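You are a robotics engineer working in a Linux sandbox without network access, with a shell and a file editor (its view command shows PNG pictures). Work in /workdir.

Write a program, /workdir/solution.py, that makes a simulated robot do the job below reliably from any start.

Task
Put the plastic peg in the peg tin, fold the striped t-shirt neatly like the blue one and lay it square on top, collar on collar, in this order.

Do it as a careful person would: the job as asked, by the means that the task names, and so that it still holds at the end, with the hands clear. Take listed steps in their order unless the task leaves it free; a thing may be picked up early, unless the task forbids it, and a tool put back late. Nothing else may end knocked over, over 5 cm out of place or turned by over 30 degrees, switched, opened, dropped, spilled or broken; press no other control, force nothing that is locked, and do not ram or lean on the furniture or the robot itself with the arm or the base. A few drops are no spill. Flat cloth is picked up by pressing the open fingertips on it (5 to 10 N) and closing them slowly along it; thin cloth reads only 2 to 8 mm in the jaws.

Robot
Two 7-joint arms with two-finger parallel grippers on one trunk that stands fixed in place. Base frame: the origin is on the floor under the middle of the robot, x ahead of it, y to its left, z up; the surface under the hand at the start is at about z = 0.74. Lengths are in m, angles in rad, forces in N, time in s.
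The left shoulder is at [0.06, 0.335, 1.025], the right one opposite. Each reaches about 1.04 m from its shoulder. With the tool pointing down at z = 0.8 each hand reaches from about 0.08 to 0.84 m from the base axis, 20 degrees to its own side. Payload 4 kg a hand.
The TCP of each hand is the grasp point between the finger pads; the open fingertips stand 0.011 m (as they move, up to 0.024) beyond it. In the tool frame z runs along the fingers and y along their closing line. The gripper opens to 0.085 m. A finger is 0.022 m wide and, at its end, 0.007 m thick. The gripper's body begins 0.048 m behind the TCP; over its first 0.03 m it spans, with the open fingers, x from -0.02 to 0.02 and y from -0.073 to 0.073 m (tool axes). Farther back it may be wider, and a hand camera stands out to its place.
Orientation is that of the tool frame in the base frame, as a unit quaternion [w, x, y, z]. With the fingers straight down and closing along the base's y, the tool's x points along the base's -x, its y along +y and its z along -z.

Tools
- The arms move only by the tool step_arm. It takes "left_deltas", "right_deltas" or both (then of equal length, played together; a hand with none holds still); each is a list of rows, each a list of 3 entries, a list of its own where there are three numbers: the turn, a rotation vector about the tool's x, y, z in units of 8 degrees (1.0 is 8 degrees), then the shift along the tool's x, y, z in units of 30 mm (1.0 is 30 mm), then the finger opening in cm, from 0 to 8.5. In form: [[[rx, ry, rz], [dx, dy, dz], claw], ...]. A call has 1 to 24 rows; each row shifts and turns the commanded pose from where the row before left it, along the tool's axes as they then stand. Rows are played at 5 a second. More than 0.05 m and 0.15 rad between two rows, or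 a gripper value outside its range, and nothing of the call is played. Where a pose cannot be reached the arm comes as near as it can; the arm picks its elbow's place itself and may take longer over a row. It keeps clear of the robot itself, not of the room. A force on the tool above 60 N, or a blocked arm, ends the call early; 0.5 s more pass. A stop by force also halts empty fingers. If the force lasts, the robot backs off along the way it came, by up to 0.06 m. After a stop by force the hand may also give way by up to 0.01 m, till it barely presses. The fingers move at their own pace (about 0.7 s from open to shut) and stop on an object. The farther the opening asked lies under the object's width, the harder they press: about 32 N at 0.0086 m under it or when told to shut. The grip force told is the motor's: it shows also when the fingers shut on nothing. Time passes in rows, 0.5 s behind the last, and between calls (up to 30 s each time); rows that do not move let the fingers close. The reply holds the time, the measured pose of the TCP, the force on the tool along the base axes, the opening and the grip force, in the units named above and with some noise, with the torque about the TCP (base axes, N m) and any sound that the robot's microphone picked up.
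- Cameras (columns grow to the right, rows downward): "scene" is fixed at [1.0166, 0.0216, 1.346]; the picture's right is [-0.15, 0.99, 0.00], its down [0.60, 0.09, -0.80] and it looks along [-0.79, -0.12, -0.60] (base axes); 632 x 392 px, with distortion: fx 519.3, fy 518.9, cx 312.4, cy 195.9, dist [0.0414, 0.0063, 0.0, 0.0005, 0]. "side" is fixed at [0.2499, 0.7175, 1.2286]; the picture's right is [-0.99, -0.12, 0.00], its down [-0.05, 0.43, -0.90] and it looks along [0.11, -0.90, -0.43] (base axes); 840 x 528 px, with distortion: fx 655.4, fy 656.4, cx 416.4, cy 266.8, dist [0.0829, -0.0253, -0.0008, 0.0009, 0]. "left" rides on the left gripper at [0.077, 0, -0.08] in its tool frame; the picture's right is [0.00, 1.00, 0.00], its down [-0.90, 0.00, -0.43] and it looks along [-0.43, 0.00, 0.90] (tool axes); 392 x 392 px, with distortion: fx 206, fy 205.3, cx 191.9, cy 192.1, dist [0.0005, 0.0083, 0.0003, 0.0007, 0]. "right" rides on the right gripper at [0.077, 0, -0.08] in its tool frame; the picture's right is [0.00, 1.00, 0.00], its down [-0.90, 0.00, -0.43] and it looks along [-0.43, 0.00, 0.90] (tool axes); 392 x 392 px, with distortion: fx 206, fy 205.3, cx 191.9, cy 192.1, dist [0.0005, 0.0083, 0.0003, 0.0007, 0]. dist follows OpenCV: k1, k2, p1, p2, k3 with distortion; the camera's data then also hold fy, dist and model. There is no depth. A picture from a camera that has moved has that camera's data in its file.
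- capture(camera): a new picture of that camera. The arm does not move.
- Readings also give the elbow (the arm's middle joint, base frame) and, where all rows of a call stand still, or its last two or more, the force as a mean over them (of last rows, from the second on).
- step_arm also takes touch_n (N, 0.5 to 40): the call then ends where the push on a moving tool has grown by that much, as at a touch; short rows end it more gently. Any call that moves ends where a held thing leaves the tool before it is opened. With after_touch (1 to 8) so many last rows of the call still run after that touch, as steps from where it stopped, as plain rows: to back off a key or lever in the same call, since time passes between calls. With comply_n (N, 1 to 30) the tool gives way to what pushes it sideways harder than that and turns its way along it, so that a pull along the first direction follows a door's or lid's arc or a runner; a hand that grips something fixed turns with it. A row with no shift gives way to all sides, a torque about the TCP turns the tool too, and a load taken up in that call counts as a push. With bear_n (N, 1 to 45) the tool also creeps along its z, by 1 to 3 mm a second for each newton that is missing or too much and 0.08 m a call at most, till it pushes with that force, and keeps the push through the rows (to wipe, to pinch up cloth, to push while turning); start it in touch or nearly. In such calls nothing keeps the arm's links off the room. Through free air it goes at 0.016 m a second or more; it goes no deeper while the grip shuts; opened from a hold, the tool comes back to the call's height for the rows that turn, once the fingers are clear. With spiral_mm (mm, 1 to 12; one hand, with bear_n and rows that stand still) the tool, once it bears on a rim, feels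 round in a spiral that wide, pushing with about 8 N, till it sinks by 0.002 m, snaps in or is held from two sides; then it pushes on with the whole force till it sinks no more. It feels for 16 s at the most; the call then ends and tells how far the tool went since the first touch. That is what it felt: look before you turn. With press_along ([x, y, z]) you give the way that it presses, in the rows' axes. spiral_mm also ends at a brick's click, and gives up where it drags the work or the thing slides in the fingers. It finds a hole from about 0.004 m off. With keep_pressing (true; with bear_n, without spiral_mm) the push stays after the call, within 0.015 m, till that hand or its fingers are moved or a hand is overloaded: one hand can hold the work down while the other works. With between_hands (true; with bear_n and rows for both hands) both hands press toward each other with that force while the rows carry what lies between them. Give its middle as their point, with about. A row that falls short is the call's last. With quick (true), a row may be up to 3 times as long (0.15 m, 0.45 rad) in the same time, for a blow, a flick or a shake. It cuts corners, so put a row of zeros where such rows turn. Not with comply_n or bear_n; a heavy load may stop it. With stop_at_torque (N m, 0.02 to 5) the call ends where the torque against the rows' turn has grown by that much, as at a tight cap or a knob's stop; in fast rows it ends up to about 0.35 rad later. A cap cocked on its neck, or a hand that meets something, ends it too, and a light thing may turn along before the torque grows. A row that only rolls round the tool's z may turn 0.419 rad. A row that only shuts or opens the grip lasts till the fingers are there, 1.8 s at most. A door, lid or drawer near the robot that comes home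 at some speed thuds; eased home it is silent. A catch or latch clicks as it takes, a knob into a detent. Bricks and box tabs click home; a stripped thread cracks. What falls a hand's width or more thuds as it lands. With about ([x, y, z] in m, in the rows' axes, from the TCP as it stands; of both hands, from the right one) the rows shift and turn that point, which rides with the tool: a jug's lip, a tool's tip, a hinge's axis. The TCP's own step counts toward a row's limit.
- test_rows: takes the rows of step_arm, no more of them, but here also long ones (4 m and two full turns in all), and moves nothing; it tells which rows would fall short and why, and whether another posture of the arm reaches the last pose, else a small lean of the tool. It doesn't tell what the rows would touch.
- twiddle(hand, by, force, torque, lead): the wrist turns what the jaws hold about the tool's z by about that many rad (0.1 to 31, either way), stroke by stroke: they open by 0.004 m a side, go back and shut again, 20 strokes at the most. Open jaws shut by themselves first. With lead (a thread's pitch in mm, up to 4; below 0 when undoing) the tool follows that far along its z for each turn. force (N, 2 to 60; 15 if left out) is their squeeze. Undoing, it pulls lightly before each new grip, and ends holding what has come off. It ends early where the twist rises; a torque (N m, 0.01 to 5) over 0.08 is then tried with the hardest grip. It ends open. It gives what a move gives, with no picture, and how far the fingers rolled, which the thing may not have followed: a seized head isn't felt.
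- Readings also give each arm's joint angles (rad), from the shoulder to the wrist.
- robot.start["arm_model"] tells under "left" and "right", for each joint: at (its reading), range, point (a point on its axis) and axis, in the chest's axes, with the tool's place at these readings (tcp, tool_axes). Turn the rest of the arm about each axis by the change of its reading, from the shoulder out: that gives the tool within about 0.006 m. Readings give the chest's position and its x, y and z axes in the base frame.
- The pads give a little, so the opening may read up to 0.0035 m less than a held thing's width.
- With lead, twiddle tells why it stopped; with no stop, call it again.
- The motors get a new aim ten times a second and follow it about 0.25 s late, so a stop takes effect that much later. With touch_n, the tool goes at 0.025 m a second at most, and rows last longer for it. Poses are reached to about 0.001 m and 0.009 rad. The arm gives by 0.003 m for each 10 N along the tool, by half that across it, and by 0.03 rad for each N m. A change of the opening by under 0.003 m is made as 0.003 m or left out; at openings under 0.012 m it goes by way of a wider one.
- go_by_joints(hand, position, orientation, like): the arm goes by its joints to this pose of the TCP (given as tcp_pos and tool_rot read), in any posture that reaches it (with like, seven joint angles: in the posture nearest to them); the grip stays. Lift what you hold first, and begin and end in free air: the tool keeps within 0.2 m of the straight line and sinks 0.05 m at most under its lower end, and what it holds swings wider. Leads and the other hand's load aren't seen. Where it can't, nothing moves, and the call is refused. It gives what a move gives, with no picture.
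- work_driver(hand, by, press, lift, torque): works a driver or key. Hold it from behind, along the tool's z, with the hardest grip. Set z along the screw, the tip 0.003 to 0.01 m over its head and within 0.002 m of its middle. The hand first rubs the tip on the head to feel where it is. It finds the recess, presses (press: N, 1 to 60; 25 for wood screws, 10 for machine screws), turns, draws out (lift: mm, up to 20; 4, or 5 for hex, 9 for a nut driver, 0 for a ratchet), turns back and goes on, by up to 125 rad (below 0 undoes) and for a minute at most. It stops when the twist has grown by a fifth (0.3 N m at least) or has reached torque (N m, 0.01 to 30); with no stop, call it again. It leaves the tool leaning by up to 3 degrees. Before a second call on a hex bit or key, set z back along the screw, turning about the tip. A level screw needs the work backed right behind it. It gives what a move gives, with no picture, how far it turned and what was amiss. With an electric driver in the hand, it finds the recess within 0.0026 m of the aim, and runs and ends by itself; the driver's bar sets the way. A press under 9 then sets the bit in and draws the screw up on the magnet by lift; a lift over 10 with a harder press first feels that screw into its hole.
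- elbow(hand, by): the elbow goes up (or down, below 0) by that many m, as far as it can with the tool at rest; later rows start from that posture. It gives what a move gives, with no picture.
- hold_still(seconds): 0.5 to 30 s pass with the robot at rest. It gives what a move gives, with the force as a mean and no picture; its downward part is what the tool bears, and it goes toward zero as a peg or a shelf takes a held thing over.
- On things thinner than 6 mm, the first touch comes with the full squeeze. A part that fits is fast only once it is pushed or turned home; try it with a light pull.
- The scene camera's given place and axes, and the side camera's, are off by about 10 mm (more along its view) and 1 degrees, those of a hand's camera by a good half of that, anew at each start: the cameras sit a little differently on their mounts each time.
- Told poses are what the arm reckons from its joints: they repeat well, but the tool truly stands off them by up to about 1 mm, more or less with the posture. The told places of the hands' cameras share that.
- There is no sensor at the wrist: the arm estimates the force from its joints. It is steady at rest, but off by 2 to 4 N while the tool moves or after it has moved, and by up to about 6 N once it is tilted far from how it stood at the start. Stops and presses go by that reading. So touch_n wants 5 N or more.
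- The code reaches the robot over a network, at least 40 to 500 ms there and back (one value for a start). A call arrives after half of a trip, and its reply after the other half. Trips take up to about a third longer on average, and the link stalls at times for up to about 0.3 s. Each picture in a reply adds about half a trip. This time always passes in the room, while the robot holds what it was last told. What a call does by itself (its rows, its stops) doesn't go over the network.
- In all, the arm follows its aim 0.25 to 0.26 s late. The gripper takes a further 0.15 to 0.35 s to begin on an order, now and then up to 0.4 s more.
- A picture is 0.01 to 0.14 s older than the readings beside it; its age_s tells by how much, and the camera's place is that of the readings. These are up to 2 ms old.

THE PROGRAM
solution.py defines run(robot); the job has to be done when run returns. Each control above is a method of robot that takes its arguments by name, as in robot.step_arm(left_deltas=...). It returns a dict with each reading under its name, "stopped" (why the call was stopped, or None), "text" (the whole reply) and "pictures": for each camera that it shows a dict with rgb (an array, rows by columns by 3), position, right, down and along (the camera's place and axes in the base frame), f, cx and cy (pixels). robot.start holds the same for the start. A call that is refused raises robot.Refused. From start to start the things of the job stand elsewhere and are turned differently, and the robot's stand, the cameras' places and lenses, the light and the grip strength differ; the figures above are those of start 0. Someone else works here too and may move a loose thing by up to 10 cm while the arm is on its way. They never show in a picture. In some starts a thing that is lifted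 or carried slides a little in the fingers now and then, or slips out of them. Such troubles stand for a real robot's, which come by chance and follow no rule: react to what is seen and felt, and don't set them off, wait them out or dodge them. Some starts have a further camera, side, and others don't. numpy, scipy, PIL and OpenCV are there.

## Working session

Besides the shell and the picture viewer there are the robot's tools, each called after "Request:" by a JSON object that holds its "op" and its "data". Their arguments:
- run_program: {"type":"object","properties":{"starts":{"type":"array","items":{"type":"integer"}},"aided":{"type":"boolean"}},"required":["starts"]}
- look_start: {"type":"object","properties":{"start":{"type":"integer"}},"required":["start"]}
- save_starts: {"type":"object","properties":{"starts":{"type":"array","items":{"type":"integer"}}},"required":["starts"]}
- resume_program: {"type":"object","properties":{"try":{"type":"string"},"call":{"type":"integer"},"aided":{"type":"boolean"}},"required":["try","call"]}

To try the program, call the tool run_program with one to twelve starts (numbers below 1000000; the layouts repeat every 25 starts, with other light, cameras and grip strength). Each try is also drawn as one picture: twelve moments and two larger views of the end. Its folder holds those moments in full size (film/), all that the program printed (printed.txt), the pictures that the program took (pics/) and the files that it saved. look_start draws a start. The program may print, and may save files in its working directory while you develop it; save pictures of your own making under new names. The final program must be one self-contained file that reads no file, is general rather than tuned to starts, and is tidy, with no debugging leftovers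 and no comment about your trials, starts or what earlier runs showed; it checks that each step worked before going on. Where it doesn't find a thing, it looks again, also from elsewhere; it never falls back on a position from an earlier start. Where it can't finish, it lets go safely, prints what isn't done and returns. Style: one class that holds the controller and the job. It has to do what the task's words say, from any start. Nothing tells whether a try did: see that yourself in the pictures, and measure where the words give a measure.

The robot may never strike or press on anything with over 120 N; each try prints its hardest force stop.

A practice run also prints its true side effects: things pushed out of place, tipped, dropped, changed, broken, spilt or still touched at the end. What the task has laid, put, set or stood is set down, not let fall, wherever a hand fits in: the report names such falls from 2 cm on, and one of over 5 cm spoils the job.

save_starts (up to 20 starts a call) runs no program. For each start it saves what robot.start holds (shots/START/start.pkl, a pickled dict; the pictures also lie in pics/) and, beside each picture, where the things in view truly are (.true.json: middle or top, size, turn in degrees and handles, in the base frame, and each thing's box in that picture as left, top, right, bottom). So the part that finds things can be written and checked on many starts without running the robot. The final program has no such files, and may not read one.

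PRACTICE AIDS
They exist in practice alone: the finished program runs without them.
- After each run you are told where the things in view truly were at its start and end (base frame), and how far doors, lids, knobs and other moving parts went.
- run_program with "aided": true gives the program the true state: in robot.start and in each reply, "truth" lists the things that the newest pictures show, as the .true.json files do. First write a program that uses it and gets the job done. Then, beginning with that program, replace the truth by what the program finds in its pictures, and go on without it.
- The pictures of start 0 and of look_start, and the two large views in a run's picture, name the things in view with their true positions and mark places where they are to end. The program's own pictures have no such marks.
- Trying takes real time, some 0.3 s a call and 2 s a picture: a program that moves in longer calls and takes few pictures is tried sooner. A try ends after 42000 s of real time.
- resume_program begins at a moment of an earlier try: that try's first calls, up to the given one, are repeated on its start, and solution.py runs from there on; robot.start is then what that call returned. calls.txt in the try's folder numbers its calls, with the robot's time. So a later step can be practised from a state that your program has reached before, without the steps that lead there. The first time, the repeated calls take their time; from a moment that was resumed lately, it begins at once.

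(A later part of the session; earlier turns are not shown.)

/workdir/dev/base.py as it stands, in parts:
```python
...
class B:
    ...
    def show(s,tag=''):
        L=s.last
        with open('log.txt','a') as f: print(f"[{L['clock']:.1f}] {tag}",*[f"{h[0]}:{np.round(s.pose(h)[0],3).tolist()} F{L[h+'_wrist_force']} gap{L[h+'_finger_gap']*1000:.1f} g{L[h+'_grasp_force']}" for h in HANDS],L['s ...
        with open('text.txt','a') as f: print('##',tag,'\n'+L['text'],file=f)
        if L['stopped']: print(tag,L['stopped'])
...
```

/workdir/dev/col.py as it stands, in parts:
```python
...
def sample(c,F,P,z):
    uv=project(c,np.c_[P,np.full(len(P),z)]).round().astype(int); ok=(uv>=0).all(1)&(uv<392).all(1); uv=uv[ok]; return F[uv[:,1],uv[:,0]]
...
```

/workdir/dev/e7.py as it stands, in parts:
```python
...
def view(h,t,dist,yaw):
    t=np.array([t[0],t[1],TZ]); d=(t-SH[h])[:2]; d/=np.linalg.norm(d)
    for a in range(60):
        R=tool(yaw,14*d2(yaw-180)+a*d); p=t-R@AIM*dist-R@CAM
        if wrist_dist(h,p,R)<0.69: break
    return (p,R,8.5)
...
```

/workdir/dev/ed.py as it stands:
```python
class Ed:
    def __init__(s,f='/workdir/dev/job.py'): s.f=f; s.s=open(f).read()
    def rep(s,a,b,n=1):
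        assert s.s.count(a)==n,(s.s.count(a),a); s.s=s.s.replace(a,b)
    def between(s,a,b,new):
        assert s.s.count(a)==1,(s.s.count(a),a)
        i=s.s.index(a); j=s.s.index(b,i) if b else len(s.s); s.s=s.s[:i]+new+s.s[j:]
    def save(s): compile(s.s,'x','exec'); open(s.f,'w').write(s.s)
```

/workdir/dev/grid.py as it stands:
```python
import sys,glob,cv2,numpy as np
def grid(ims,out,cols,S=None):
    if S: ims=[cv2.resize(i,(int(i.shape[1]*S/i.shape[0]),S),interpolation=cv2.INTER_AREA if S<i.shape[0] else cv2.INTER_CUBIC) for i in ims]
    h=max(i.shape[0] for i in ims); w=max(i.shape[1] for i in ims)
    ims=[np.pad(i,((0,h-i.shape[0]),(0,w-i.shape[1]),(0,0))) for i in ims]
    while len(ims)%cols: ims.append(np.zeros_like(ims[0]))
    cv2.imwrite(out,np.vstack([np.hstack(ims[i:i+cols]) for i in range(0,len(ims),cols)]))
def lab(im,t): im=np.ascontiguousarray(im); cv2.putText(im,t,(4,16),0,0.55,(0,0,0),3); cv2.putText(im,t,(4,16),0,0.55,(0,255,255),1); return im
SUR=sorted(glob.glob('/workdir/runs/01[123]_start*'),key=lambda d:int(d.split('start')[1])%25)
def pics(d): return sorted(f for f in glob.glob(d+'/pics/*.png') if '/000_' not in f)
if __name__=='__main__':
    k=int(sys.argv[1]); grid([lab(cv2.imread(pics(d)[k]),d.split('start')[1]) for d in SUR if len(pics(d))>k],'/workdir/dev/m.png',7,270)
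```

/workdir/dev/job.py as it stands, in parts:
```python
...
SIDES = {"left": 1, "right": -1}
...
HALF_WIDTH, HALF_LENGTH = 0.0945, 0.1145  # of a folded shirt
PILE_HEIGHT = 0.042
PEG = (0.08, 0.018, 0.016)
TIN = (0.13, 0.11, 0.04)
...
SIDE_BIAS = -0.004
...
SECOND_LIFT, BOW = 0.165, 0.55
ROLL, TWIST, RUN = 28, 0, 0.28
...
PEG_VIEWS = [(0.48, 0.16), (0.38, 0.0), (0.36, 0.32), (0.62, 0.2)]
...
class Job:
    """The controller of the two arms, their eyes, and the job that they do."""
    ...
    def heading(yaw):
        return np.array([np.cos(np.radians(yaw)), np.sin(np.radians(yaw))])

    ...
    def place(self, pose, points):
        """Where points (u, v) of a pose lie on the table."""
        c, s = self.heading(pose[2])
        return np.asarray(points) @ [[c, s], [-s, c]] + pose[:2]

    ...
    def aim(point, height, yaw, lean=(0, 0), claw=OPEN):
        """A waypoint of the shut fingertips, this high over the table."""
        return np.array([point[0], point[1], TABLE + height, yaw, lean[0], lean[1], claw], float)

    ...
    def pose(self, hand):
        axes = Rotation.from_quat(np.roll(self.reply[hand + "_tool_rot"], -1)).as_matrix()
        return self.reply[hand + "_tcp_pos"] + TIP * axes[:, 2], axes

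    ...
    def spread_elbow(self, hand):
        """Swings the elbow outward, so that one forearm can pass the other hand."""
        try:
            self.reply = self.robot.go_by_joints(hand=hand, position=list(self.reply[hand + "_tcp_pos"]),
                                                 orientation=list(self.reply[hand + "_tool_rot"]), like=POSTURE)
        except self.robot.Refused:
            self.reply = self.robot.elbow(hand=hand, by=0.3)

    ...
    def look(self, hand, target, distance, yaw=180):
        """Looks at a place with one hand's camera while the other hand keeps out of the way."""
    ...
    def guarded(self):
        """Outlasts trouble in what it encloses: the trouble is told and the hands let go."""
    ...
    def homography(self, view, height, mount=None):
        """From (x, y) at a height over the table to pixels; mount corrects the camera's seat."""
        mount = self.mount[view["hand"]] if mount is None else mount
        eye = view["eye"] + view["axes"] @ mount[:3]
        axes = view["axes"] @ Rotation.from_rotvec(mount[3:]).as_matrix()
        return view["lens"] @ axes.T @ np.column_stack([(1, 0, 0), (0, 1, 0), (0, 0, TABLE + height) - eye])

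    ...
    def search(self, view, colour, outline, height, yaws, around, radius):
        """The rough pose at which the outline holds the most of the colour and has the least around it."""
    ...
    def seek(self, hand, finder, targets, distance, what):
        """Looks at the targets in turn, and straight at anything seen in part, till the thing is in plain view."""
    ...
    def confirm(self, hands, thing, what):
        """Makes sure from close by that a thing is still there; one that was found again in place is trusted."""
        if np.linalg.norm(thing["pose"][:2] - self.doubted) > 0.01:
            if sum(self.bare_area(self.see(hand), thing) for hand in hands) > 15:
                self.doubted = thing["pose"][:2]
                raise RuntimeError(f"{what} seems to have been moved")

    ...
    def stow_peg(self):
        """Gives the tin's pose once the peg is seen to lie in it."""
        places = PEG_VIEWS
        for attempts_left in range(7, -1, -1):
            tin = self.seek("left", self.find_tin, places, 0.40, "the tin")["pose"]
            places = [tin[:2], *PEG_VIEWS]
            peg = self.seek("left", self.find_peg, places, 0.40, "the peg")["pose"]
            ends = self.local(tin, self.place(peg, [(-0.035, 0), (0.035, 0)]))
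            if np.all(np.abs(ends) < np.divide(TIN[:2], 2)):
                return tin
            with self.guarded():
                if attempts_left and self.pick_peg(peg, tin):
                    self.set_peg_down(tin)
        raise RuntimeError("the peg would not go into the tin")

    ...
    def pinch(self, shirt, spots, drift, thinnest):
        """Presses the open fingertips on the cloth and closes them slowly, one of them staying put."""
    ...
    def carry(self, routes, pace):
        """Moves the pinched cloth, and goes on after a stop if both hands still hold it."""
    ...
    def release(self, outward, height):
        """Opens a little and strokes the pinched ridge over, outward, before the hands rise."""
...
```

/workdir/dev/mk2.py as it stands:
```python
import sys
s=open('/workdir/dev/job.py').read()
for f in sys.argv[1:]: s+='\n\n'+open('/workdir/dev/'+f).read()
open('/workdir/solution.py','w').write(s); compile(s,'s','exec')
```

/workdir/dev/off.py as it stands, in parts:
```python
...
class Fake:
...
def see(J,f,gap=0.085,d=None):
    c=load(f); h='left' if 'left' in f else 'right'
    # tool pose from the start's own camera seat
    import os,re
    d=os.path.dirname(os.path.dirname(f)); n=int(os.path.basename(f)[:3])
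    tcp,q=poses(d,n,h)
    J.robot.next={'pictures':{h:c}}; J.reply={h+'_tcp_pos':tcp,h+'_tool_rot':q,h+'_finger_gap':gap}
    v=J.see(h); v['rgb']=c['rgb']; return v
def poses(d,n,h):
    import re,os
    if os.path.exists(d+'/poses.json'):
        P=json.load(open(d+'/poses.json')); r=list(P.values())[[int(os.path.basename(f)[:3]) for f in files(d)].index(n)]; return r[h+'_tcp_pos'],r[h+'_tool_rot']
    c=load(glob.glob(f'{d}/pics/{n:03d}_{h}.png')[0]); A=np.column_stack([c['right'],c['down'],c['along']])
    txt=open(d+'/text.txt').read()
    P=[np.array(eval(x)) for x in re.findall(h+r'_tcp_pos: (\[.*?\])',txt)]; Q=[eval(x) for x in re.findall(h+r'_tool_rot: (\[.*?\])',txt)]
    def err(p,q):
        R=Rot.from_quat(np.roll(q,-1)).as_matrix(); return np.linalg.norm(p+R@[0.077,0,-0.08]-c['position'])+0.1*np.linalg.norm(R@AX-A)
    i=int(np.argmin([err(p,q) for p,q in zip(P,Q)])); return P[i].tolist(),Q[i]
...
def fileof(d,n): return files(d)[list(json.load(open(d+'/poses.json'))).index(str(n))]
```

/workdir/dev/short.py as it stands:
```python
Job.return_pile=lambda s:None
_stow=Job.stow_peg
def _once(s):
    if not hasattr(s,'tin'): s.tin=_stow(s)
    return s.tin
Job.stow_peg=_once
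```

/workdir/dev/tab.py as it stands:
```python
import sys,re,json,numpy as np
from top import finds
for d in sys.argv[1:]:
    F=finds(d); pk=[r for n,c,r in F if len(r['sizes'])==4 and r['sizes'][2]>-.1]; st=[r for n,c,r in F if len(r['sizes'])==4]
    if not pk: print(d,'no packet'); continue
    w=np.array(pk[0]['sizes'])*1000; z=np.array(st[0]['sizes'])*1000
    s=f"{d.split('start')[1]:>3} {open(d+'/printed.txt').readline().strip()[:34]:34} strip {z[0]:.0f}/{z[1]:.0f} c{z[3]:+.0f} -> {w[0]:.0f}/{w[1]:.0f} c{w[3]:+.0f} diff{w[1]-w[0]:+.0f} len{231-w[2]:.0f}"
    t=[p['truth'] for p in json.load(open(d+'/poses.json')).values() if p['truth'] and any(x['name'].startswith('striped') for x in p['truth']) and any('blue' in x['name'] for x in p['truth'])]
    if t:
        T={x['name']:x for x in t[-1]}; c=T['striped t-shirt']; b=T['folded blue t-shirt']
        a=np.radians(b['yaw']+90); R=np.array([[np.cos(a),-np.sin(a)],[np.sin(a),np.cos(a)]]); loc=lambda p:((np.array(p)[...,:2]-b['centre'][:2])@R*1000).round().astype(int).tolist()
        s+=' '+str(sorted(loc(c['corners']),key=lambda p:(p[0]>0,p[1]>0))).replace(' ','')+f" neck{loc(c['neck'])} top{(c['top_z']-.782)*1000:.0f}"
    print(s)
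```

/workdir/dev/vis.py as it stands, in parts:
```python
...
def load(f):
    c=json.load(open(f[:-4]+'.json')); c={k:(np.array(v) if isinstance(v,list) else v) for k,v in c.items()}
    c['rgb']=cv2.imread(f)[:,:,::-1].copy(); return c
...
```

View /workdir/dev/m.png

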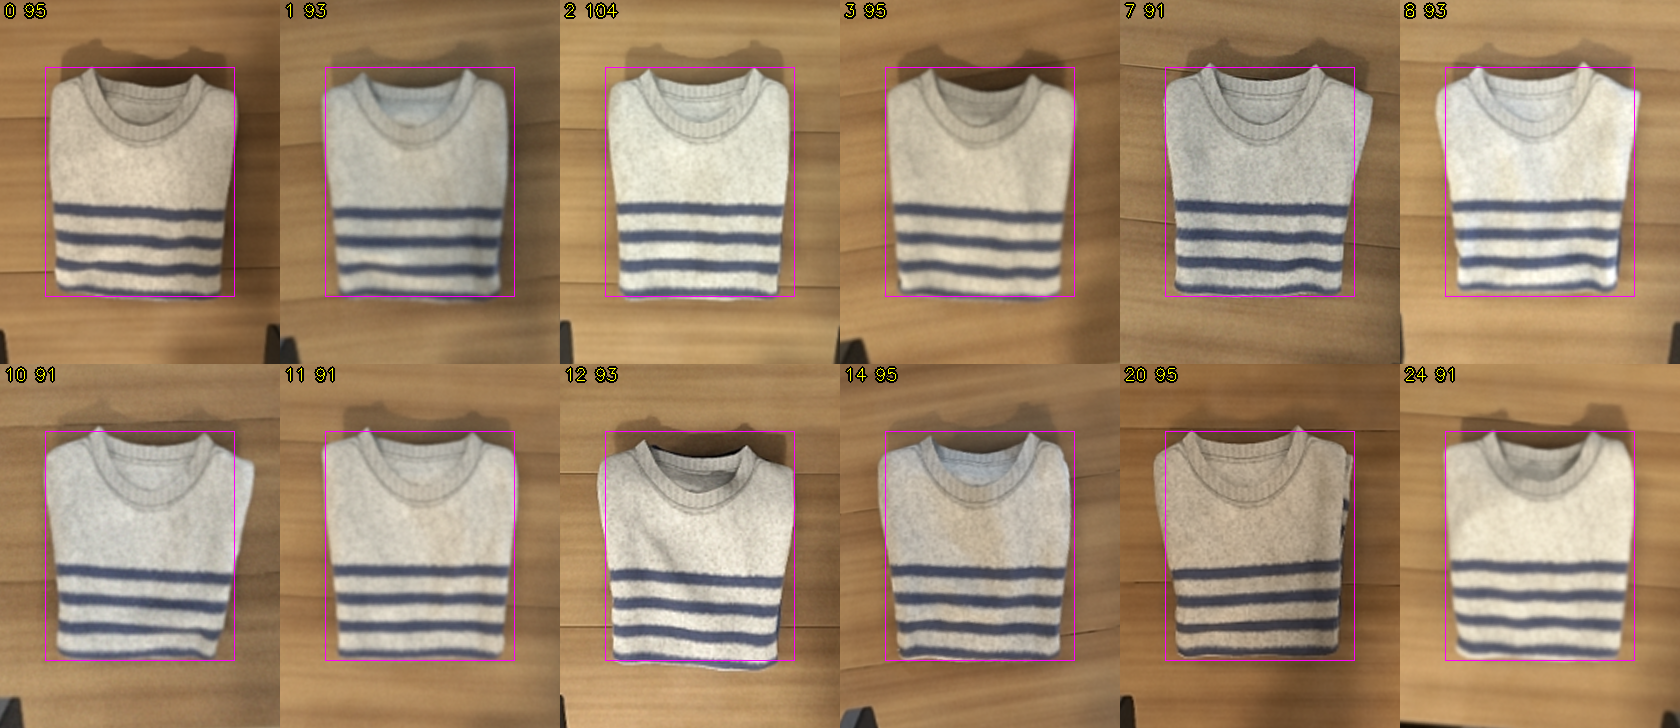

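```bash
cd /workdir/dev; cat > odd.py <<'E'
import sys,re,collections
for d in sys.argv[1:]:
    L=open(d+'/log.txt').read().splitlines(); c=collections.Counter()
    for l in L:
        m=re.match(r'\d+ \[[\d.]+\] (\S+)',l)
        if m: c[m[1].split('/')[-1] if not m[1].endswith('pinch') else m[1].split('/')[-2]+'_pinch']+=1
    stops=[l.split()[0]+':'+l.split()[2].split('/')[-1]+':'+re.split(r'g[\d.]+ ',l)[-1][:60] for l in L if re.match(r'\d+ \[',l) and re.search(r'g[\d.]+ \w\w+',l)]
    print(d.split('runs/')[1],{k:c[k] for k in('pick_peg','set_peg_down','draw_peg_clear','tuck_pinch','fold_across_pinch','slide','go_by_joints','look') if c[k]},[l for l in L if 'REFUSED' in l],stops)
E
python3 odd.py /workdir/runs/02[345]_* | sed -e "s/'//g" -e 's/pick_peg/pick/;s/set_peg_down/set/;s/tuck_pinch/tp/;s/fold_across_pinch/cp/;s/go_by_joints/gbj/' | cut -c1-230; sed -n 12,60p /workdir/runs/025_start2/log.txt | cut -c1-170 | head -42
```

```text
023_start105 {pick: 3, set: 2, tp: 8, slide: 1, gbj: 2, look: 15} [] []
023_start107 {pick: 3, set: 2, tp: 8, cp: 4, slide: 10, gbj: 2, look: 21} [] []
023_start108 {pick: 3, set: 2, tp: 8, cp: 4, slide: 10, gbj: 2, look: 19} [] []
023_start109 {pick: 3, set: 2, tp: 8, cp: 4, slide: 10, gbj: 2, look: 21} [] []
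023_start110 {pick: 3, set: 2, tp: 8, cp: 4, slide: 10, gbj: 2, look: 19} [] []
023_start112 {pick: 3, set: 2, tp: 8, cp: 4, slide: 10, gbj: 2, look: 21} [] []
023_start115 {pick: 3, set: 2, tp: 8, cp: 4, slide: 10, gbj: 2, look: 20} [] []
023_start117 {pick: 3, set: 2, tp: 8, cp: 4, slide: 10, gbj: 2, look: 19} [] []
023_start118 {pick: 3, set: 2, tp: 8, cp: 4, slide: 10, gbj: 2, look: 19} [] []
023_start121 {pick: 3, set: 2, tp: 8, cp: 4, slide: 10, gbj: 2, look: 19} [] []
023_start123 {pick: 3, set: 2, tp: 8, cp: 4, slide: 10, gbj: 2, look: 19} [] []
023_start124 {pick: 3, set: 2, tp: 8, cp: 4, slide: 10, gbj: 2, look: 19} [] []
024_start13 {pick: 3, set: 2, tp: 8, cp: 4, slide: 10, gbj: 2, look: 19} [] []
024_start15 {pick: 3, set: 2, tp: 8, cp: 4, slide: 10, gbj: 2, look: 20} [] []
024_start17 {pick: 3, set: 2, tp: 8, cp: 4, slide: 10, gbj: 2, look: 19} [] []
024_start18 {pick: 3, set: 2, tp: 8, cp: 4, slide: 10, gbj: 2, look: 19} [] []
024_start21 {pick: 3, set: 2, tp: 8, cp: 4, slide: 10, gbj: 2, look: 19} [] []
024_start23 {pick: 3, set: 2, tp: 8, cp: 4, slide: 10, gbj: 2, look: 19} [] []
024_start31 {pick: 3, set: 2, tp: 8, cp: 4, slide: 10, gbj: 2, look: 22} [] []
024_start35 {pick: 3, set: 2, tp: 8, cp: 4, slide: 10, gbj: 2, look: 19} [] []
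024_start37 {pick: 3, set: 2, tp: 8, cp: 4, slide: 10, gbj: 2, look: 21} [] []
024_start4 {pick: 3, set: 2, tp: 28, cp: 4, slide: 10, gbj: 2, look: 22} [] []
024_start5 {pick: 3, set: 2, tp: 8, cp: 4, slide: 10, gbj: 2, look: 21} [] []
024_start9 {pick: 3, set: 2, tp: 8, cp: 4, slide: 10, gbj: 2, look: 21} [] []
025_start0 {pick: 3, set: 2, tp: 8, cp: 4, slide: 5, gbj: 2, look: 17} [] []
025_start1 {pick: 3, set: 2, tp: 8, cp: 4, slide: 5, gbj: 2, look: 16} [] []
025_start10 {pick: 3, set: 2, tp: 8, cp: 4, slide: 5, gbj: 2, look: 15} [] []
025_start11 {pick: 3, set: 2, tp: 8, cp: 4, slide: 5, gbj: 2, look: 15} [] []
025_start12 {pick: 3, set: 2, tp: 8, cp: 4, slide: 5, gbj: 2, look: 16} [] []
025_start14 {pick: 3, set: 2, tp: 8, cp: 4, slide: 5, gbj: 6, look: 15} [] []
025_start2 {pick: 3, set: 2, tp: 8, cp: 4, slide: 5, gbj: 7, look: 19} [] []
025_start20 {pick: 3, set: 2, tp: 8, cp: 4, slide: 5, gbj: 2, look: 17} [] []
025_start24 {pick: 3, set: 2, tp: 8, cp: 4, slide: 5, gbj: 2, look: 15} [] []
025_start3 {pick: 3, set: 2, tp: 8, cp: 4, slide: 5, gbj: 4, look: 16} [] []
025_start7 {pick: 3, set: 2, tp: 8, cp: 4, slide: 5, gbj: 2, look: 15} [] []
025_start8 {pick: 3, set: 2, tp: 8, cp: 4, slide: 5, gbj: 2, look: 16} [] []
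17 [37.0] _once/stow_peg/seek/look l:[0.358, 0.189, 1.021] [180, 14, 0] F[0.9, -0.5, 0.5] gap85.1 g0.1 r:[0.5, -0.42, 0.98] [180, 20, 0] F[1.1, -1.8, -2.6] gap85.1 g0.2 
18 [37.8] go_by_joints left [-0.513, -0.138, -0.927, 1.965, -0.016, 1.033, -0.414] 
    19 green {'pose': [0.408, 0.333, 123.268], 'sizes': [], 'seen': 0.97, 'ragged': 0.0, 'reach': [0.009, 0.009]}
20 [40.4] _once/stow_peg/pick_peg l:[0.408, 0.333, 0.83] [123, 0, 0] F[0.1, -0.9, 0.8] gap85.1 g0.1 
    21 green {'pose': [0.411, 0.334, 123.569], 'sizes': [], 'seen': 0.924, 'ragged': 0.0, 'reach': [0.008, 0.009]}
22 [42.2] _once/stow_peg/pick_peg l:[0.411, 0.334, 0.791] [123, 0, 0] F[-1.0, 0.7, 0.5] gap41.6 g0.0 
23 [44.6] _once/stow_peg/pick_peg l:[0.411, 0.334, 0.744] [123, 0, 0] F[-0.9, 0.2, 0.5] gap41.6 g0.0 
24 [46.7] _once/stow_peg/pick_peg/set_claw l:[0.411, 0.334, 0.744] [124, 0, 0] F[-0.5, 0.1, 0.6] gap14.8 g24.4 
25 [49.7] _once/stow_peg/set_peg_down l:[0.407, 0.189, 0.83] [193, 0, 0] F[0.9, 0.9, 0.6] gap14.8 g23.5 
    26 red {'pose': [0.406, 0.19, 12.584], 'sizes': [], 'seen': 0.599, 'ragged': 0.0, 'reach': [0.054, 0.054]}
27 [53.8] _once/stow_peg/set_peg_down l:[0.407, 0.189, 0.75] [193, 0, 0] F[0.4, -0.4, 0.6] gap14.8 g24.1 
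28 [55.4] _once/stow_peg/set_peg_down/set_claw l:[0.407, 0.189, 0.75] [193, 0, 0] F[0.2, -0.3, 0.5] gap31.5 g0.1 
29 [57.5] _once/stow_peg/seek/look l:[0.358, 0.188, 1.021] [180, 14, 0] F[0.9, -1.2, -0.4] gap85.1 g0.0 r:[0.5, -0.42, 0.98] [180, 20, -1] F[-1.4, -1.0, -3.1] gap85.1 g0.
30 [59.4] go_by_joints left [-0.531, -0.134, -0.951, 1.96, -0.009, 1.04, -0.428] 
    31 red {'pose': [0.406, 0.19, 12.871], 'sizes': [], 'seen': 1.0, 'ragged': 0.001, 'reach': [0.055, 0.056]}
32 [60.7] _once/stow_peg/seek/look l:[0.357, 0.189, 1.02] [180, 14, 0] F[0.8, -0.6, 0.4] gap85.1 g0.1 r:[0.5, -0.42, 0.98] [180, 20, 0] F[0.8, -1.1, -1.5] gap85.1 g0.0 
33 [61.6] go_by_joints left [-0.527, -0.136, -0.949, 1.965, -0.01, 1.038, -0.426] 
    34 green {'pose': [0.4, 0.195, -2.039], 'sizes': [], 'seen': 0.439, 'ragged': 0.0, 'reach': [0.008, 0.007]}
35 [62.8] _once/stow_peg/seek/look l:[0.349, 0.196, 1.021] [180, 14, 0] F[1.1, 0.2, 0.1] gap85.1 g0.0 r:[0.5, -0.42, 0.98] [180, 20, 0] F[1.1, -1.1, -1.5] gap85.1 g0.0 
36 [63.7] go_by_joints left [-0.487, -0.169, -0.874, 1.984, -0.042, 1.045, -0.379] 
    37 green {'pose': [0.439, 0.195, 8.343], 'sizes': [], 'seen': 0.53, 'ragged': 0.0, 'reach': [0.008, 0.003]}
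38 [66.1] _once/stow_peg/seek/look l:[0.43, 0.16, 1.021] [180, 14, 0] F[-0.3, -1.0, 0.4] gap85.1 g0.1 r:[0.5, -0.42, 0.98] [180, 20, 0] F[-0.7, -0.3, -2.8] gap85.1 g0.0 
    39 green {'pose': [0.399, 0.191, 16.232], 'sizes': [], 'seen': 0.515, 'ragged': 0.0, 'reach': [0.005, 0.008]}
40 [68.4] _once/stow_peg/seek/look l:[0.35, 0.192, 1.02] [180, 14, 0] F[0.1, -1.2, -0.4] gap85.1 g0.0 r:[0.5, -0.421, 0.98] [180, 20, 0] F[-0.1, -2.0, -2.6] gap85.1 g0.1 
41 [69.5] go_by_joints left [-0.548, -0.185, -0.923, 1.988, -0.068, 1.031, -0.351] 
    42 green {'pose': [0.401, 0.189, 10.945], 'sizes': [], 'seen': 0.5, 'ragged': 0.0, 'reach': [0.008, 0.004]}
43 [72.2] _once/stow_peg/seek/look l:[0.33, -0.001, 1.02] [180, 14, 0] F[0.0, -1.3, -1.0] gap85.1 g0.1 r:[0.5, -0.419, 0.981] [180, 20, 0] F[0.5, -1.1, -1.1] gap85.1 g0.2
    44 green {'pose': [0.402, 0.193, 13.196], 'sizes': [], 'seen': 1.0, 'ragged': 0.0, 'reach': [0.008, 0.007]}
45 [75.6] fold_sides/seek/look l:[0.501, 0.319, 0.979] [180, 20, 0] F[-0.9, -1.0, -1.5] gap85.1 g0.0 r:[0.501, -0.161, 1.091] [180, 14, 0] F[0.3, -1.1, -1.5] gap85.1 g0.2
    46 cloth {'pose': [0.444, -0.129, 3.037], 'sizes': [], 'seen': 0.836, 'ragged': 0.004, 'reach': [0.256, 0.256]}
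47 [80.5] fold_sides/tuck/pinch l:[0.614, -0.038, 0.783] [183, 28, 1] F[-0.3, -0.1, -0.3] gap35.2 g0.0 r:[0.248, -0.053, 0.777] [183, 0, 0] F[0.3, 0.3, -3.0] gap35.2 g0.0
    confirm 0
    confirm 0
50 [81.9] fold_sides/tuck/pinch l:[0.612, -0.04, 0.747] [183, 28, 2] F[1.3, 0.0, 1.2] gap35.2 g0.1 r:[0.245, -0.053, 0.743] [183, 0, 0] F[-0.2, 0.2, -1.9] gap35.2 g0.1 
51 [83.1] fold_sides/tuck/pinch l:[0.615, -0.04, 0.746] [183, 28, 1] F[-2.1, 0.3, 5.8] gap35.2 g0.5 r:[0.246, -0.053, 0.741] [183, 0, 0] F[-1.2, -1.6, 9.6] gap35.5 g1.4 
52 [86.6] fold_sides/tuck/pinch l:[0.617, -0.057, 0.747] [183, 28, 2] F[-0.1, 1.2, 8.0] gap4.0 g4.3 r:[0.247, -0.068, 0.742] [183, 0, 0] F[1.3, 2.1, 7.4] gap4.4 g6.5 
53 [88.6] fold_sides/tuck l:[0.618, -0.152, 0.9] [183, 28, 2] F[-1.0, 1.7, -0.6] gap2.9 g40.6 r:[0.252, -0.167, 0.902] [183, 0, 0] F[1.2, 0.5, -2.1] gap4.4 g5.1 
56 [92.2] fold_sides/tuck l:[0.608, 0.046, 0.75] [183, 28, 2] F[-1.3, -0.6, 2.8] gap2.9 g40.6 r:[0.242, 0.034, 0.753] [183, 0, 0] F[1.3, -0.2, 0.4] gap4.4 g4.7 
59 [95.1] fold_sides/tuck/release l:[0.605, 0.096, 0.8] [183, 28, 2] F[-0.3, 0.1, 0.3] gap26.0 g0.0 r:[0.239, 0.084, 0.8] [183, 0, 0] F[2.5, -0.9, -1.3] gap26.4 g0.0 
60 [98.3] fold_sides/seek/look l:[0.501, 0.322, 0.98] [180, 20, 0] F[-0.1, 0.0, 1.3] gap84.7 g0.0 r:[0.389, -0.024, 1.091] [180, 14, 0] F[-0.7, 0.6, -2.1] gap85.1 g0.1 
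    61 cloth {'pose': [0.437, -0.01, 5.243], 'sizes': [0.078, 0.078], 'seen': 0.906, 'ragged': 0.006, 'reach': [0.084, 0.256]}
62 [102.8] fold_sides/tuck/pinch l:[0.617, -0.082, 0.783] [185, 28, 3] F[0.4, 0.4, 0.7] gap35.5 g0.1 r:[0.253, -0.121, 0.777] [185, 0, 0] F[-0.8, -0.8, -2.7] gap35.5 g0.1
```

```bash
cd /workdir/dev && cat off.py; cat > pegpics.py <<'E'
import sys,json
from top import *
d=sys.argv[1]; ims=[]
for n in map(int,sys.argv[2:]):
    J=job.Job(Fake()); P=json.load(open(d+'/poses.json'))[str(n)]; J.mount={k:np.array(v) for k,v in P['mount'].items()}
    f=fileof(d,n); c=load(f); v=see(J,f); m=v['masks']
    ys,xs=np.nonzero(m['red']); cx,cy=int(np.median(xs)),int(np.median(ys)); w=110
    big=cv2.resize(c['rgb'][:,:,::-1],None,fx=2,fy=2,interpolation=cv2.INTER_CUBIC)
    col=np.zeros_like(big); col[m['red']>0]=(0,0,255); col[m['green']>0]=(0,255,0); col[m['wood']>0]=(60,110,160); col[m['cloth']>0]=(220,220,220); col[m['blue']>0]=(255,0,0)
    cut=lambda a:cv2.resize(cv2.getRectSubPix(a,(2*w,2*w),(cx,cy)),None,fx=1.4,fy=1.4)
    ims.append(lab(np.vstack([cut(big),cut(col)]),str(n)))
grid(ims,'m.png',len(ims))
E
python3 pegpics.py /workdir/runs/025_start2 34 37 39 42 44; grep -h green /workdir/runs/02[345]_*/log.txt | grep -oE "seen': [0-9.]+" | cut -d' ' -f2 | sort -n | head -24 | tr '\n' ' '
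```

```text
# offline access to saved pictures through the program's own eyes
import importlib,sys,json,time,numpy as np,cv2
from col import *
import job
from scipy.spatial.transform import Rotation as Rot
AX=np.array([[0,1,0],[-0.9,0,-0.43],[-0.43,0,0.9]]).T
class Fake:
    def __init__(s): s.start={}
    def capture(s,camera): return s.next
def see(J,f,gap=0.085,d=None):
    c=load(f); h='left' if 'left' in f else 'right'
    # tool pose from the start's own camera seat
    import os,re
    d=os.path.dirname(os.path.dirname(f)); n=int(os.path.basename(f)[:3])
    tcp,q=poses(d,n,h)
    J.robot.next={'pictures':{h:c}}; J.reply={h+'_tcp_pos':tcp,h+'_tool_rot':q,h+'_finger_gap':gap}
    v=J.see(h); v['rgb']=c['rgb']; return v
def poses(d,n,h):
    import re,os
    if os.path.exists(d+'/poses.json'):
        P=json.load(open(d+'/poses.json')); r=list(P.values())[[int(os.path.basename(f)[:3]) for f in files(d)].index(n)]; return r[h+'_tcp_pos'],r[h+'_tool_rot']
    c=load(glob.glob(f'{d}/pics/{n:03d}_{h}.png')[0]); A=np.column_stack([c['right'],c['down'],c['along']])
    txt=open(d+'/text.txt').read()
    P=[np.array(eval(x)) for x in re.findall(h+r'_tcp_pos: (\[.*?\])',txt)]; Q=[eval(x) for x in re.findall(h+r'_tool_rot: (\[.*?\])',txt)]
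    def err(p,q):
        R=Rot.from_quat(np.roll(q,-1)).as_matrix(); return np.linalg.norm(p+R@[0.077,0,-0.08]-c['position'])+0.1*np.linalg.norm(R@AX-A)
    i=int(np.argmin([err(p,q) for p,q in zip(P,Q)])); return P[i].tolist(),Q[i]
COL={'wood':(60,110,150),'cloth':(255,255,255),'blue':(255,60,0),'red':(0,0,255),'green':(0,220,0)}
def draw(J,v,items=(),masks=False):
    im=cv2.resize(v['rgb'][:,:,::-1],None,fx=2,fy=2,interpolation=cv2.INTER_CUBIC)
    if masks:
        im=im//4
        for k,m in v['masks'].items(): im[m>0]=COL[k]
    for r,o,z in items:
        if r is None: continue
        p=np.c_[J.place(r['pose'],o),np.ones(len(o))]@J.homography(v,z).T
        cv2.polylines(im,[(p[:,:2]/p[:,2:]*8).astype(np.int32)],True,(255,0,255),1,cv2.LINE_AA,3)
    return im
def files(d): return sorted(f for f in glob.glob(d+'/pics/*.png') if '/000_' not in f)
def fileof(d,n): return files(d)[list(json.load(open(d+'/poses.json'))).index(str(n))]
0.379 0.439 0.485 0.5 0.5 0.515 0.53 0.606 0.606 0.636 0.636 0.636 0.652 0.652 0.652 0.652 0.652 0.652 0.667 0.667 0.667 0.667 0.667 0.667 
```

View /workdir/dev/m.png

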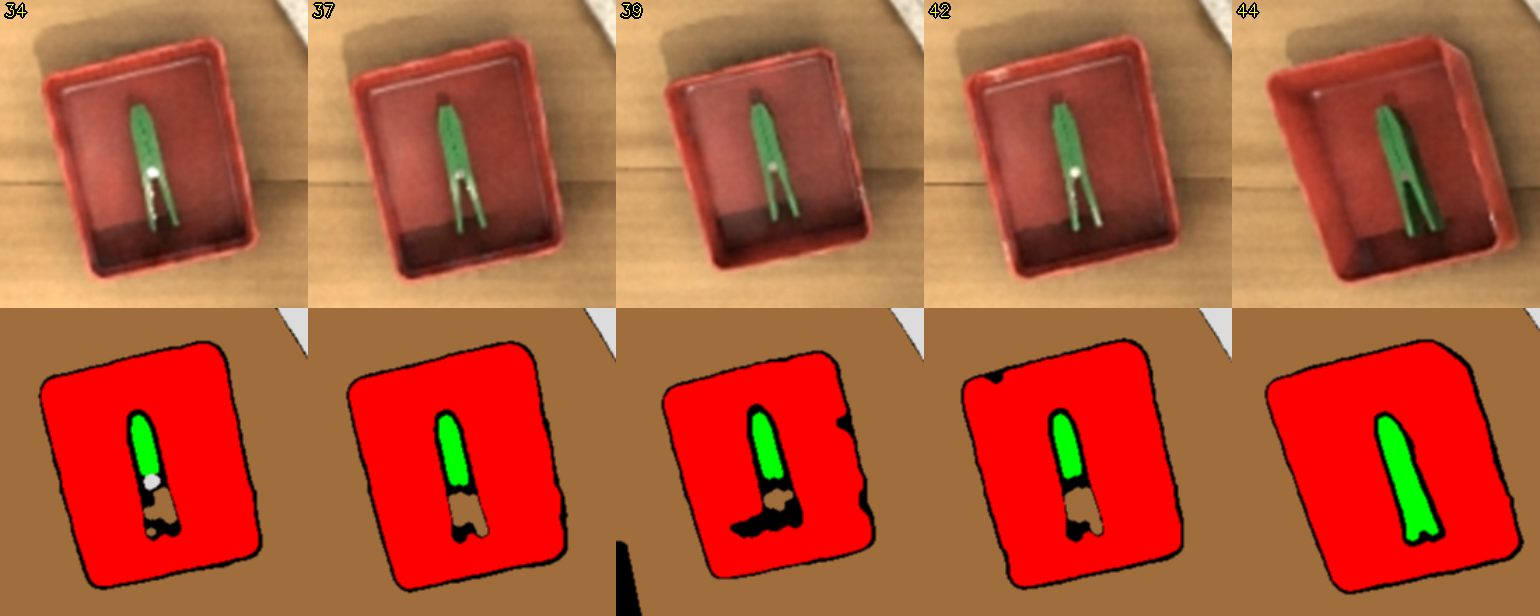

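```bash
cd /workdir/dev && cat > p26.py <<'E'
from ed import Ed
e=Ed()
e.between('''# The side folds: each''','''# Places to look''','''# The side folds: each hand's (u, v) on the line. The lines close in towards the shoulders, which
# spread again when the shirt hangs.
SIDE_PINCHES = {"left": (0.173, 0.084), "right": (-0.193, 0.094)}
# The cross fold: the left hand's (u, v) on the line, and the u on the pile at which the fingers stop.
CROSS_PINCH = (0.004, 0.045)
CROSS_END = -0.092
CROSS_OPENING = 4.0
PINCH_TILT, CARRY_TILT = 10, 24      # the fingers point inward; the more so, the less the side folds open

''')
e.rep('''(u, side * v + SIDE_BIAS)''','''(u, side * v)''')
e.rep('''        opening, pose = 3.5, shirt["pose"]
        second = shirt["reach"][-side] < HALF_WIDTH + 0.03
        height, bow = (SECOND_LIFT, BOW) if second else (0.165, 0.25)
''','''        opening, height, pose = 3.5, 0.165, shirt["pose"]
''')
e.rep('''        """Folds one side of the shirt under, and draws the shirt that way by drag."""''','''        """Folds one side of the shirt under, and draws the shirt that way by drag.

        The lift starts steeply, so that the flap does not sweep the other sleeve along.
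        """''')
e.rep('''height * bow)''','''0.55 * height)''')
e.between('''        hang, run, (fold, spread) = 0.235, RUN, CROSS_PINCH''','''        self.release(-self.heading(self.pile[2])''','''        hang, run, (fold, spread) = 0.235, 0.27, CROSS_PINCH
        clear = PILE_HEIGHT + hang + 0.008

        def routes(pose, *stations, claw=0):
            return {hand: [self.aim(self.place(pose, (u, side * spread)), up, pose[2] + 180 + 90 * side,
                                    self.place((0, 0, pose[2]), (lean, -side * tilt)), claw)
                           for u, up, lean, tilt in stations] for hand, side in SIDES.items()}

        spots = routes(shirt["pose"], (fold, 0.01, 0, PINCH_TILT), claw=CROSS_OPENING)
        self.pinch(shirt, {hand: route[0] for hand, route in spots.items()}, self.heading(shirt["pose"][2]), 0.0058)
        self.carry(routes(shirt["pose"], (fold + 0.06, 0.05, 0, CARRY_TILT), (fold + 0.2, hang, 25, CARRY_TILT),
                          (fold + 0.2, clear, 30, CARRY_TILT)), pace=0.04)
        self.carry(routes(self.pile, *[(CROSS_END + run, clear, 35, CARRY_TILT)] * 4), pace=0.028)
        self.carry(routes(self.pile, (CROSS_END + run - 0.008, PILE_HEIGHT + hang, 35, CARRY_TILT),
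                          (CROSS_END + run / 2, PILE_HEIGHT + hang / 2, 30, CARRY_TILT),
                          (CROSS_END + 0.024, PILE_HEIGHT + 0.032, 25, PINCH_TILT),
                          (CROSS_END, PILE_HEIGHT + 0.02, 25, PINCH_TILT)), pace=0.03)
''')
e.rep('''if reach > HALF_WIDTH + 0.03]''','''if reach > HALF_WIDTH + 0.045]''')
e.between('''    def stow_peg(self):''','''            with self.guarded():
                if attempts_left and self.pick_peg''','''    def holds_peg(self, view, tin):
        """Whether green shows inside the tin's rim and none over it; the peg's thin tails may not show."""
        cells = (np.argwhere(np.ones((101, 101))) - 50) * 0.002
        green = self.sample(view, "green", self.place(tin, cells), PEG[2]) > 0
        beyond = np.max(np.abs(cells) - np.divide(TIN[:2], 2), axis=1)
        return np.sum(green & (beyond < 0)) > 30 and np.sum(green & (beyond > 0) & (beyond < 0.02)) < 5

    def stow_peg(self):
        """Gives the tin's pose once the peg is seen to lie in it."""
        places = PEG_VIEWS
        for attempts_left in range(7, -1, -1):
            tin = self.seek("left", self.find_tin, places, 0.40, "the tin")["pose"]
            if self.holds_peg(self.look("left", tin, 0.40), tin):
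                return tin
            places = [tin[:2], *PEG_VIEWS]
            peg = self.seek("left", self.find_peg, places, 0.40, "the peg")["pose"]
''')
e.between('''    def bare_area(self, view, thing):''','''    def confirm(self''','''    def sample(self, view, colour, points, height):
        """The colour's mask at points of the table, this high over it."""
        pixels = cv2.perspectiveTransform(points[None], self.homography(view, height))
        return cv2.remap(view["masks"][colour], pixels.astype(np.float32), None, cv2.INTER_NEAREST)[0]

    def bare_area(self, view, thing):
        """How many square cm of bare table show well inside the outline at which a thing was found."""
        outline = thing["outline"].astype(np.float32)
        inner = [point for point in (np.argwhere(np.ones((61, 61))) / 100 - 0.3).tolist()
                 if cv2.pointPolygonTest(outline, point, True) > 0.015]
        return np.count_nonzero(self.sample(view, "wood", self.place(thing["pose"], inner), thing["height"]))

''')
e.save()
E
python3 p26.py; cat > hp.py <<'E'
import sys,json,re,ast
from top import *
res=[]; tab=[]
for d in sys.argv[1:]:
    P=json.load(open(d+'/poses.json')); tin=None; done=False; s=d.split('runs/')[1]
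    for l in open(d+'/log.txt'):
        if 'set_peg_down/set_claw' in l: done=True
        m=re.match(r'\s+(\d+) (red|green) (\{.*\})',l)
        if not m: continue
        r=ast.literal_eval(m[3])
        if m[2]=='red': tin=np.array(r['pose']); continue
        if not done: tab.append(r['seen'])
        J=job.Job(Fake()); J.mount={k:np.array(v) for k,v in P[m[1]]['mount'].items()}; v=see(J,fileof(d,int(m[1])))
        cells=(np.argwhere(np.ones((101,101)))-50)*.002; g=J.sample(v,'green',J.place(tin,cells),.016)>0; b=np.max(np.abs(cells)-np.divide(job.TIN[:2],2),axis=1)
        res.append((done,bool(J.holds_peg(v,tin)),int(np.sum(g&(b<0))),int(np.sum(g&(b>0)&(b<.02))),s,m[1]))
print('wrong',[r for r in res if r[0]!=r[1]],len(res)); print('least in',sorted(r[2] for r in res if r[0])[:10],'most out',sorted(r[2] for r in res if not r[0])[-5:]); print('table seen',sorted(tab)[:14])
E
python3 hp.py /workdir/runs/02[2345]_*
```

```text
wrong [] 189
least in [111, 118, 131, 139, 161, 168, 169, 169, 171, 172] most out [0, 0, 0, 0, 0]
table seen [0.379, 0.394, 0.485, 0.5, 0.606, 0.712, 0.727, 0.727, 0.758, 0.773, 0.788, 0.788, 0.788, 0.788]
```

```bash
cd /workdir/dev && cat > p26b.py <<'E'
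from ed import Ed
e=Ed()
e.rep('''troubles = (RuntimeError, self.robot.Refused)''','''troubles = (RuntimeError, ValueError, self.robot.Refused)''')
e.rep('''        """Presses the open fingertips on the cloth and closes them slowly, one of them staying put."""''',
'''        """Presses the open fingertips on the cloth and closes them slowly, one of them staying put.

        A hand that has caught less than thinnest has missed a layer and pinches again, harder.
        """''')
e.save()
E
python3 p26b.py; python3 mk2.py; cp job.py job_026.py; awk 'length>120{print FILENAME": "FNR": "length}' job.py; python3 -m pyflakes job.py 2>&1 | head; sed -n 38,52p job.py; grep -n -A52 "def holds_peg" job.py | head -30; grep -n -A75 "def pinch" job.py | sed -n 1,30p; cmp job.py ../solution.py
```

```text
python3.13: No module named pyflakes
TIN = (0.13, 0.11, 0.04)

# The side folds: each hand's (u, v) on the line. The lines close in towards the shoulders, which
# spread again when the shirt hangs.
SIDE_PINCHES = {"left": (0.173, 0.084), "right": (-0.193, 0.094)}
# The cross fold: the left hand's (u, v) on the line, and the u on the pile at which the fingers stop.
CROSS_PINCH = (0.004, 0.045)
CROSS_END = -0.092
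CROSS_OPENING = 4.0
PINCH_TILT, CARRY_TILT = 10, 24      # the fingers point inward; the more so, the less the side folds open

# Places to look at, in turn, till a thing is found.
PEG_VIEWS = [(0.48, 0.16), (0.38, 0.0), (0.36, 0.32), (0.62, 0.2)]
SHIRT_VIEWS = [(0.55, -0.16), (0.45, -0.32), (0.6, 0.02)]
PILE_VIEWS = [(0.52, -0.56), (0.42, -0.7), (0.6, -0.36)]
535:    def holds_peg(self, view, tin):
536-        """Whether green shows inside the tin's rim and none over it; the peg's thin tails may not show."""
537-        cells = (np.argwhere(np.ones((101, 101))) - 50) * 0.002
538-        green = self.sample(view, "green", self.place(tin, cells), PEG[2]) > 0
539-        beyond = np.max(np.abs(cells) - np.divide(TIN[:2], 2), axis=1)
540-        return np.sum(green & (beyond < 0)) > 30 and np.sum(green & (beyond > 0) & (beyond < 0.02)) < 5
541-
542-    def stow_peg(self):
543-        """Gives the tin's pose once the peg is seen to lie in it."""
544-        places = PEG_VIEWS
545-        for attempts_left in range(7, -1, -1):
546-            tin = self.seek("left", self.find_tin, places, 0.40, "the tin")["pose"]
547-            if self.holds_peg(self.look("left", tin, 0.40), tin):
548-                return tin
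549-            places = [tin[:2], *PEG_VIEWS]
550-            peg = self.seek("left", self.find_peg, places, 0.40, "the peg")["pose"]
551-            with self.guarded():
552-                if attempts_left and self.pick_peg(peg, tin):
553-                    self.set_peg_down(tin)
554-        raise RuntimeError("the peg would not go into the tin")
555-
556-    def pick_peg(self, peg, tin):
557-        for _ in range(3):
558-            yaw = self.nearest_angle(peg[2], 180 + self.bearing("left", peg), 180)
559-            self.move({"left": [self.aim(peg, 0.09, yaw)]})
560-            close = self.find_peg(self.see("left"), peg, 0.12)
561-            if close is None:
562-                return False
563-            peg, before = close["pose"], peg
564-            if np.linalg.norm(peg[:2] - before[:2]) < 0.02:
611:    def pinch(self, shirt, spots, drift, thinnest):
612-        """Presses the open fingertips on the cloth and closes them slowly, one of them staying put.
613-
614-        A hand that has caught less than thinnest has missed a layer and pinches again, harder.
615-        """
616-        self.move({hand: [self.rise(hand), self.shifted(spot, up=0.07), self.shifted(spot, up=0.035)]
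617-                   for hand, spot in spots.items()})
618-        self.confirm(SIDES, shirt, "the shirt")
619-        self.move({hand: [spot] * 2 for hand, spot in spots.items()})
620-        hands = list(spots)
621-        for force in (7, 9, 10):
622-            self.move({hand: [self.here(hand)] * 3 for hand in hands}, bear_n=force)
623-            opening = spots[hands[0]][6]
624-            claws = [*np.arange(opening - 0.4, 0.69, -0.4)] + [0] * 7
625-            self.move({hand: [self.shifted(self.here(hand), drift * (opening - claw) / 200, claw=claw)
626-                              for claw in claws] for hand in hands}, bear_n=force)
627-            hands = [hand for hand in hands if self.thickness(hand) < thinnest]
628-            if not hands or force == 10:
629-                break
630-            self.move({hand: [self.shifted(spots[hand], up=0.006)] * 4 + [spots[hand]] for hand in hands})
631-        self.check_hold()
632-
633-    def check_hold(self):
634-        if any(self.gap(hand) < 0.0012 for hand in SIDES):
635-            raise RuntimeError("a hand holds no cloth")
636-
637-    def carry(self, routes, pace):
638-        """Moves the pinched cloth, and goes on after a stop if both hands still hold it."""
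639-        try:
640-            self.move(routes, pace)
```

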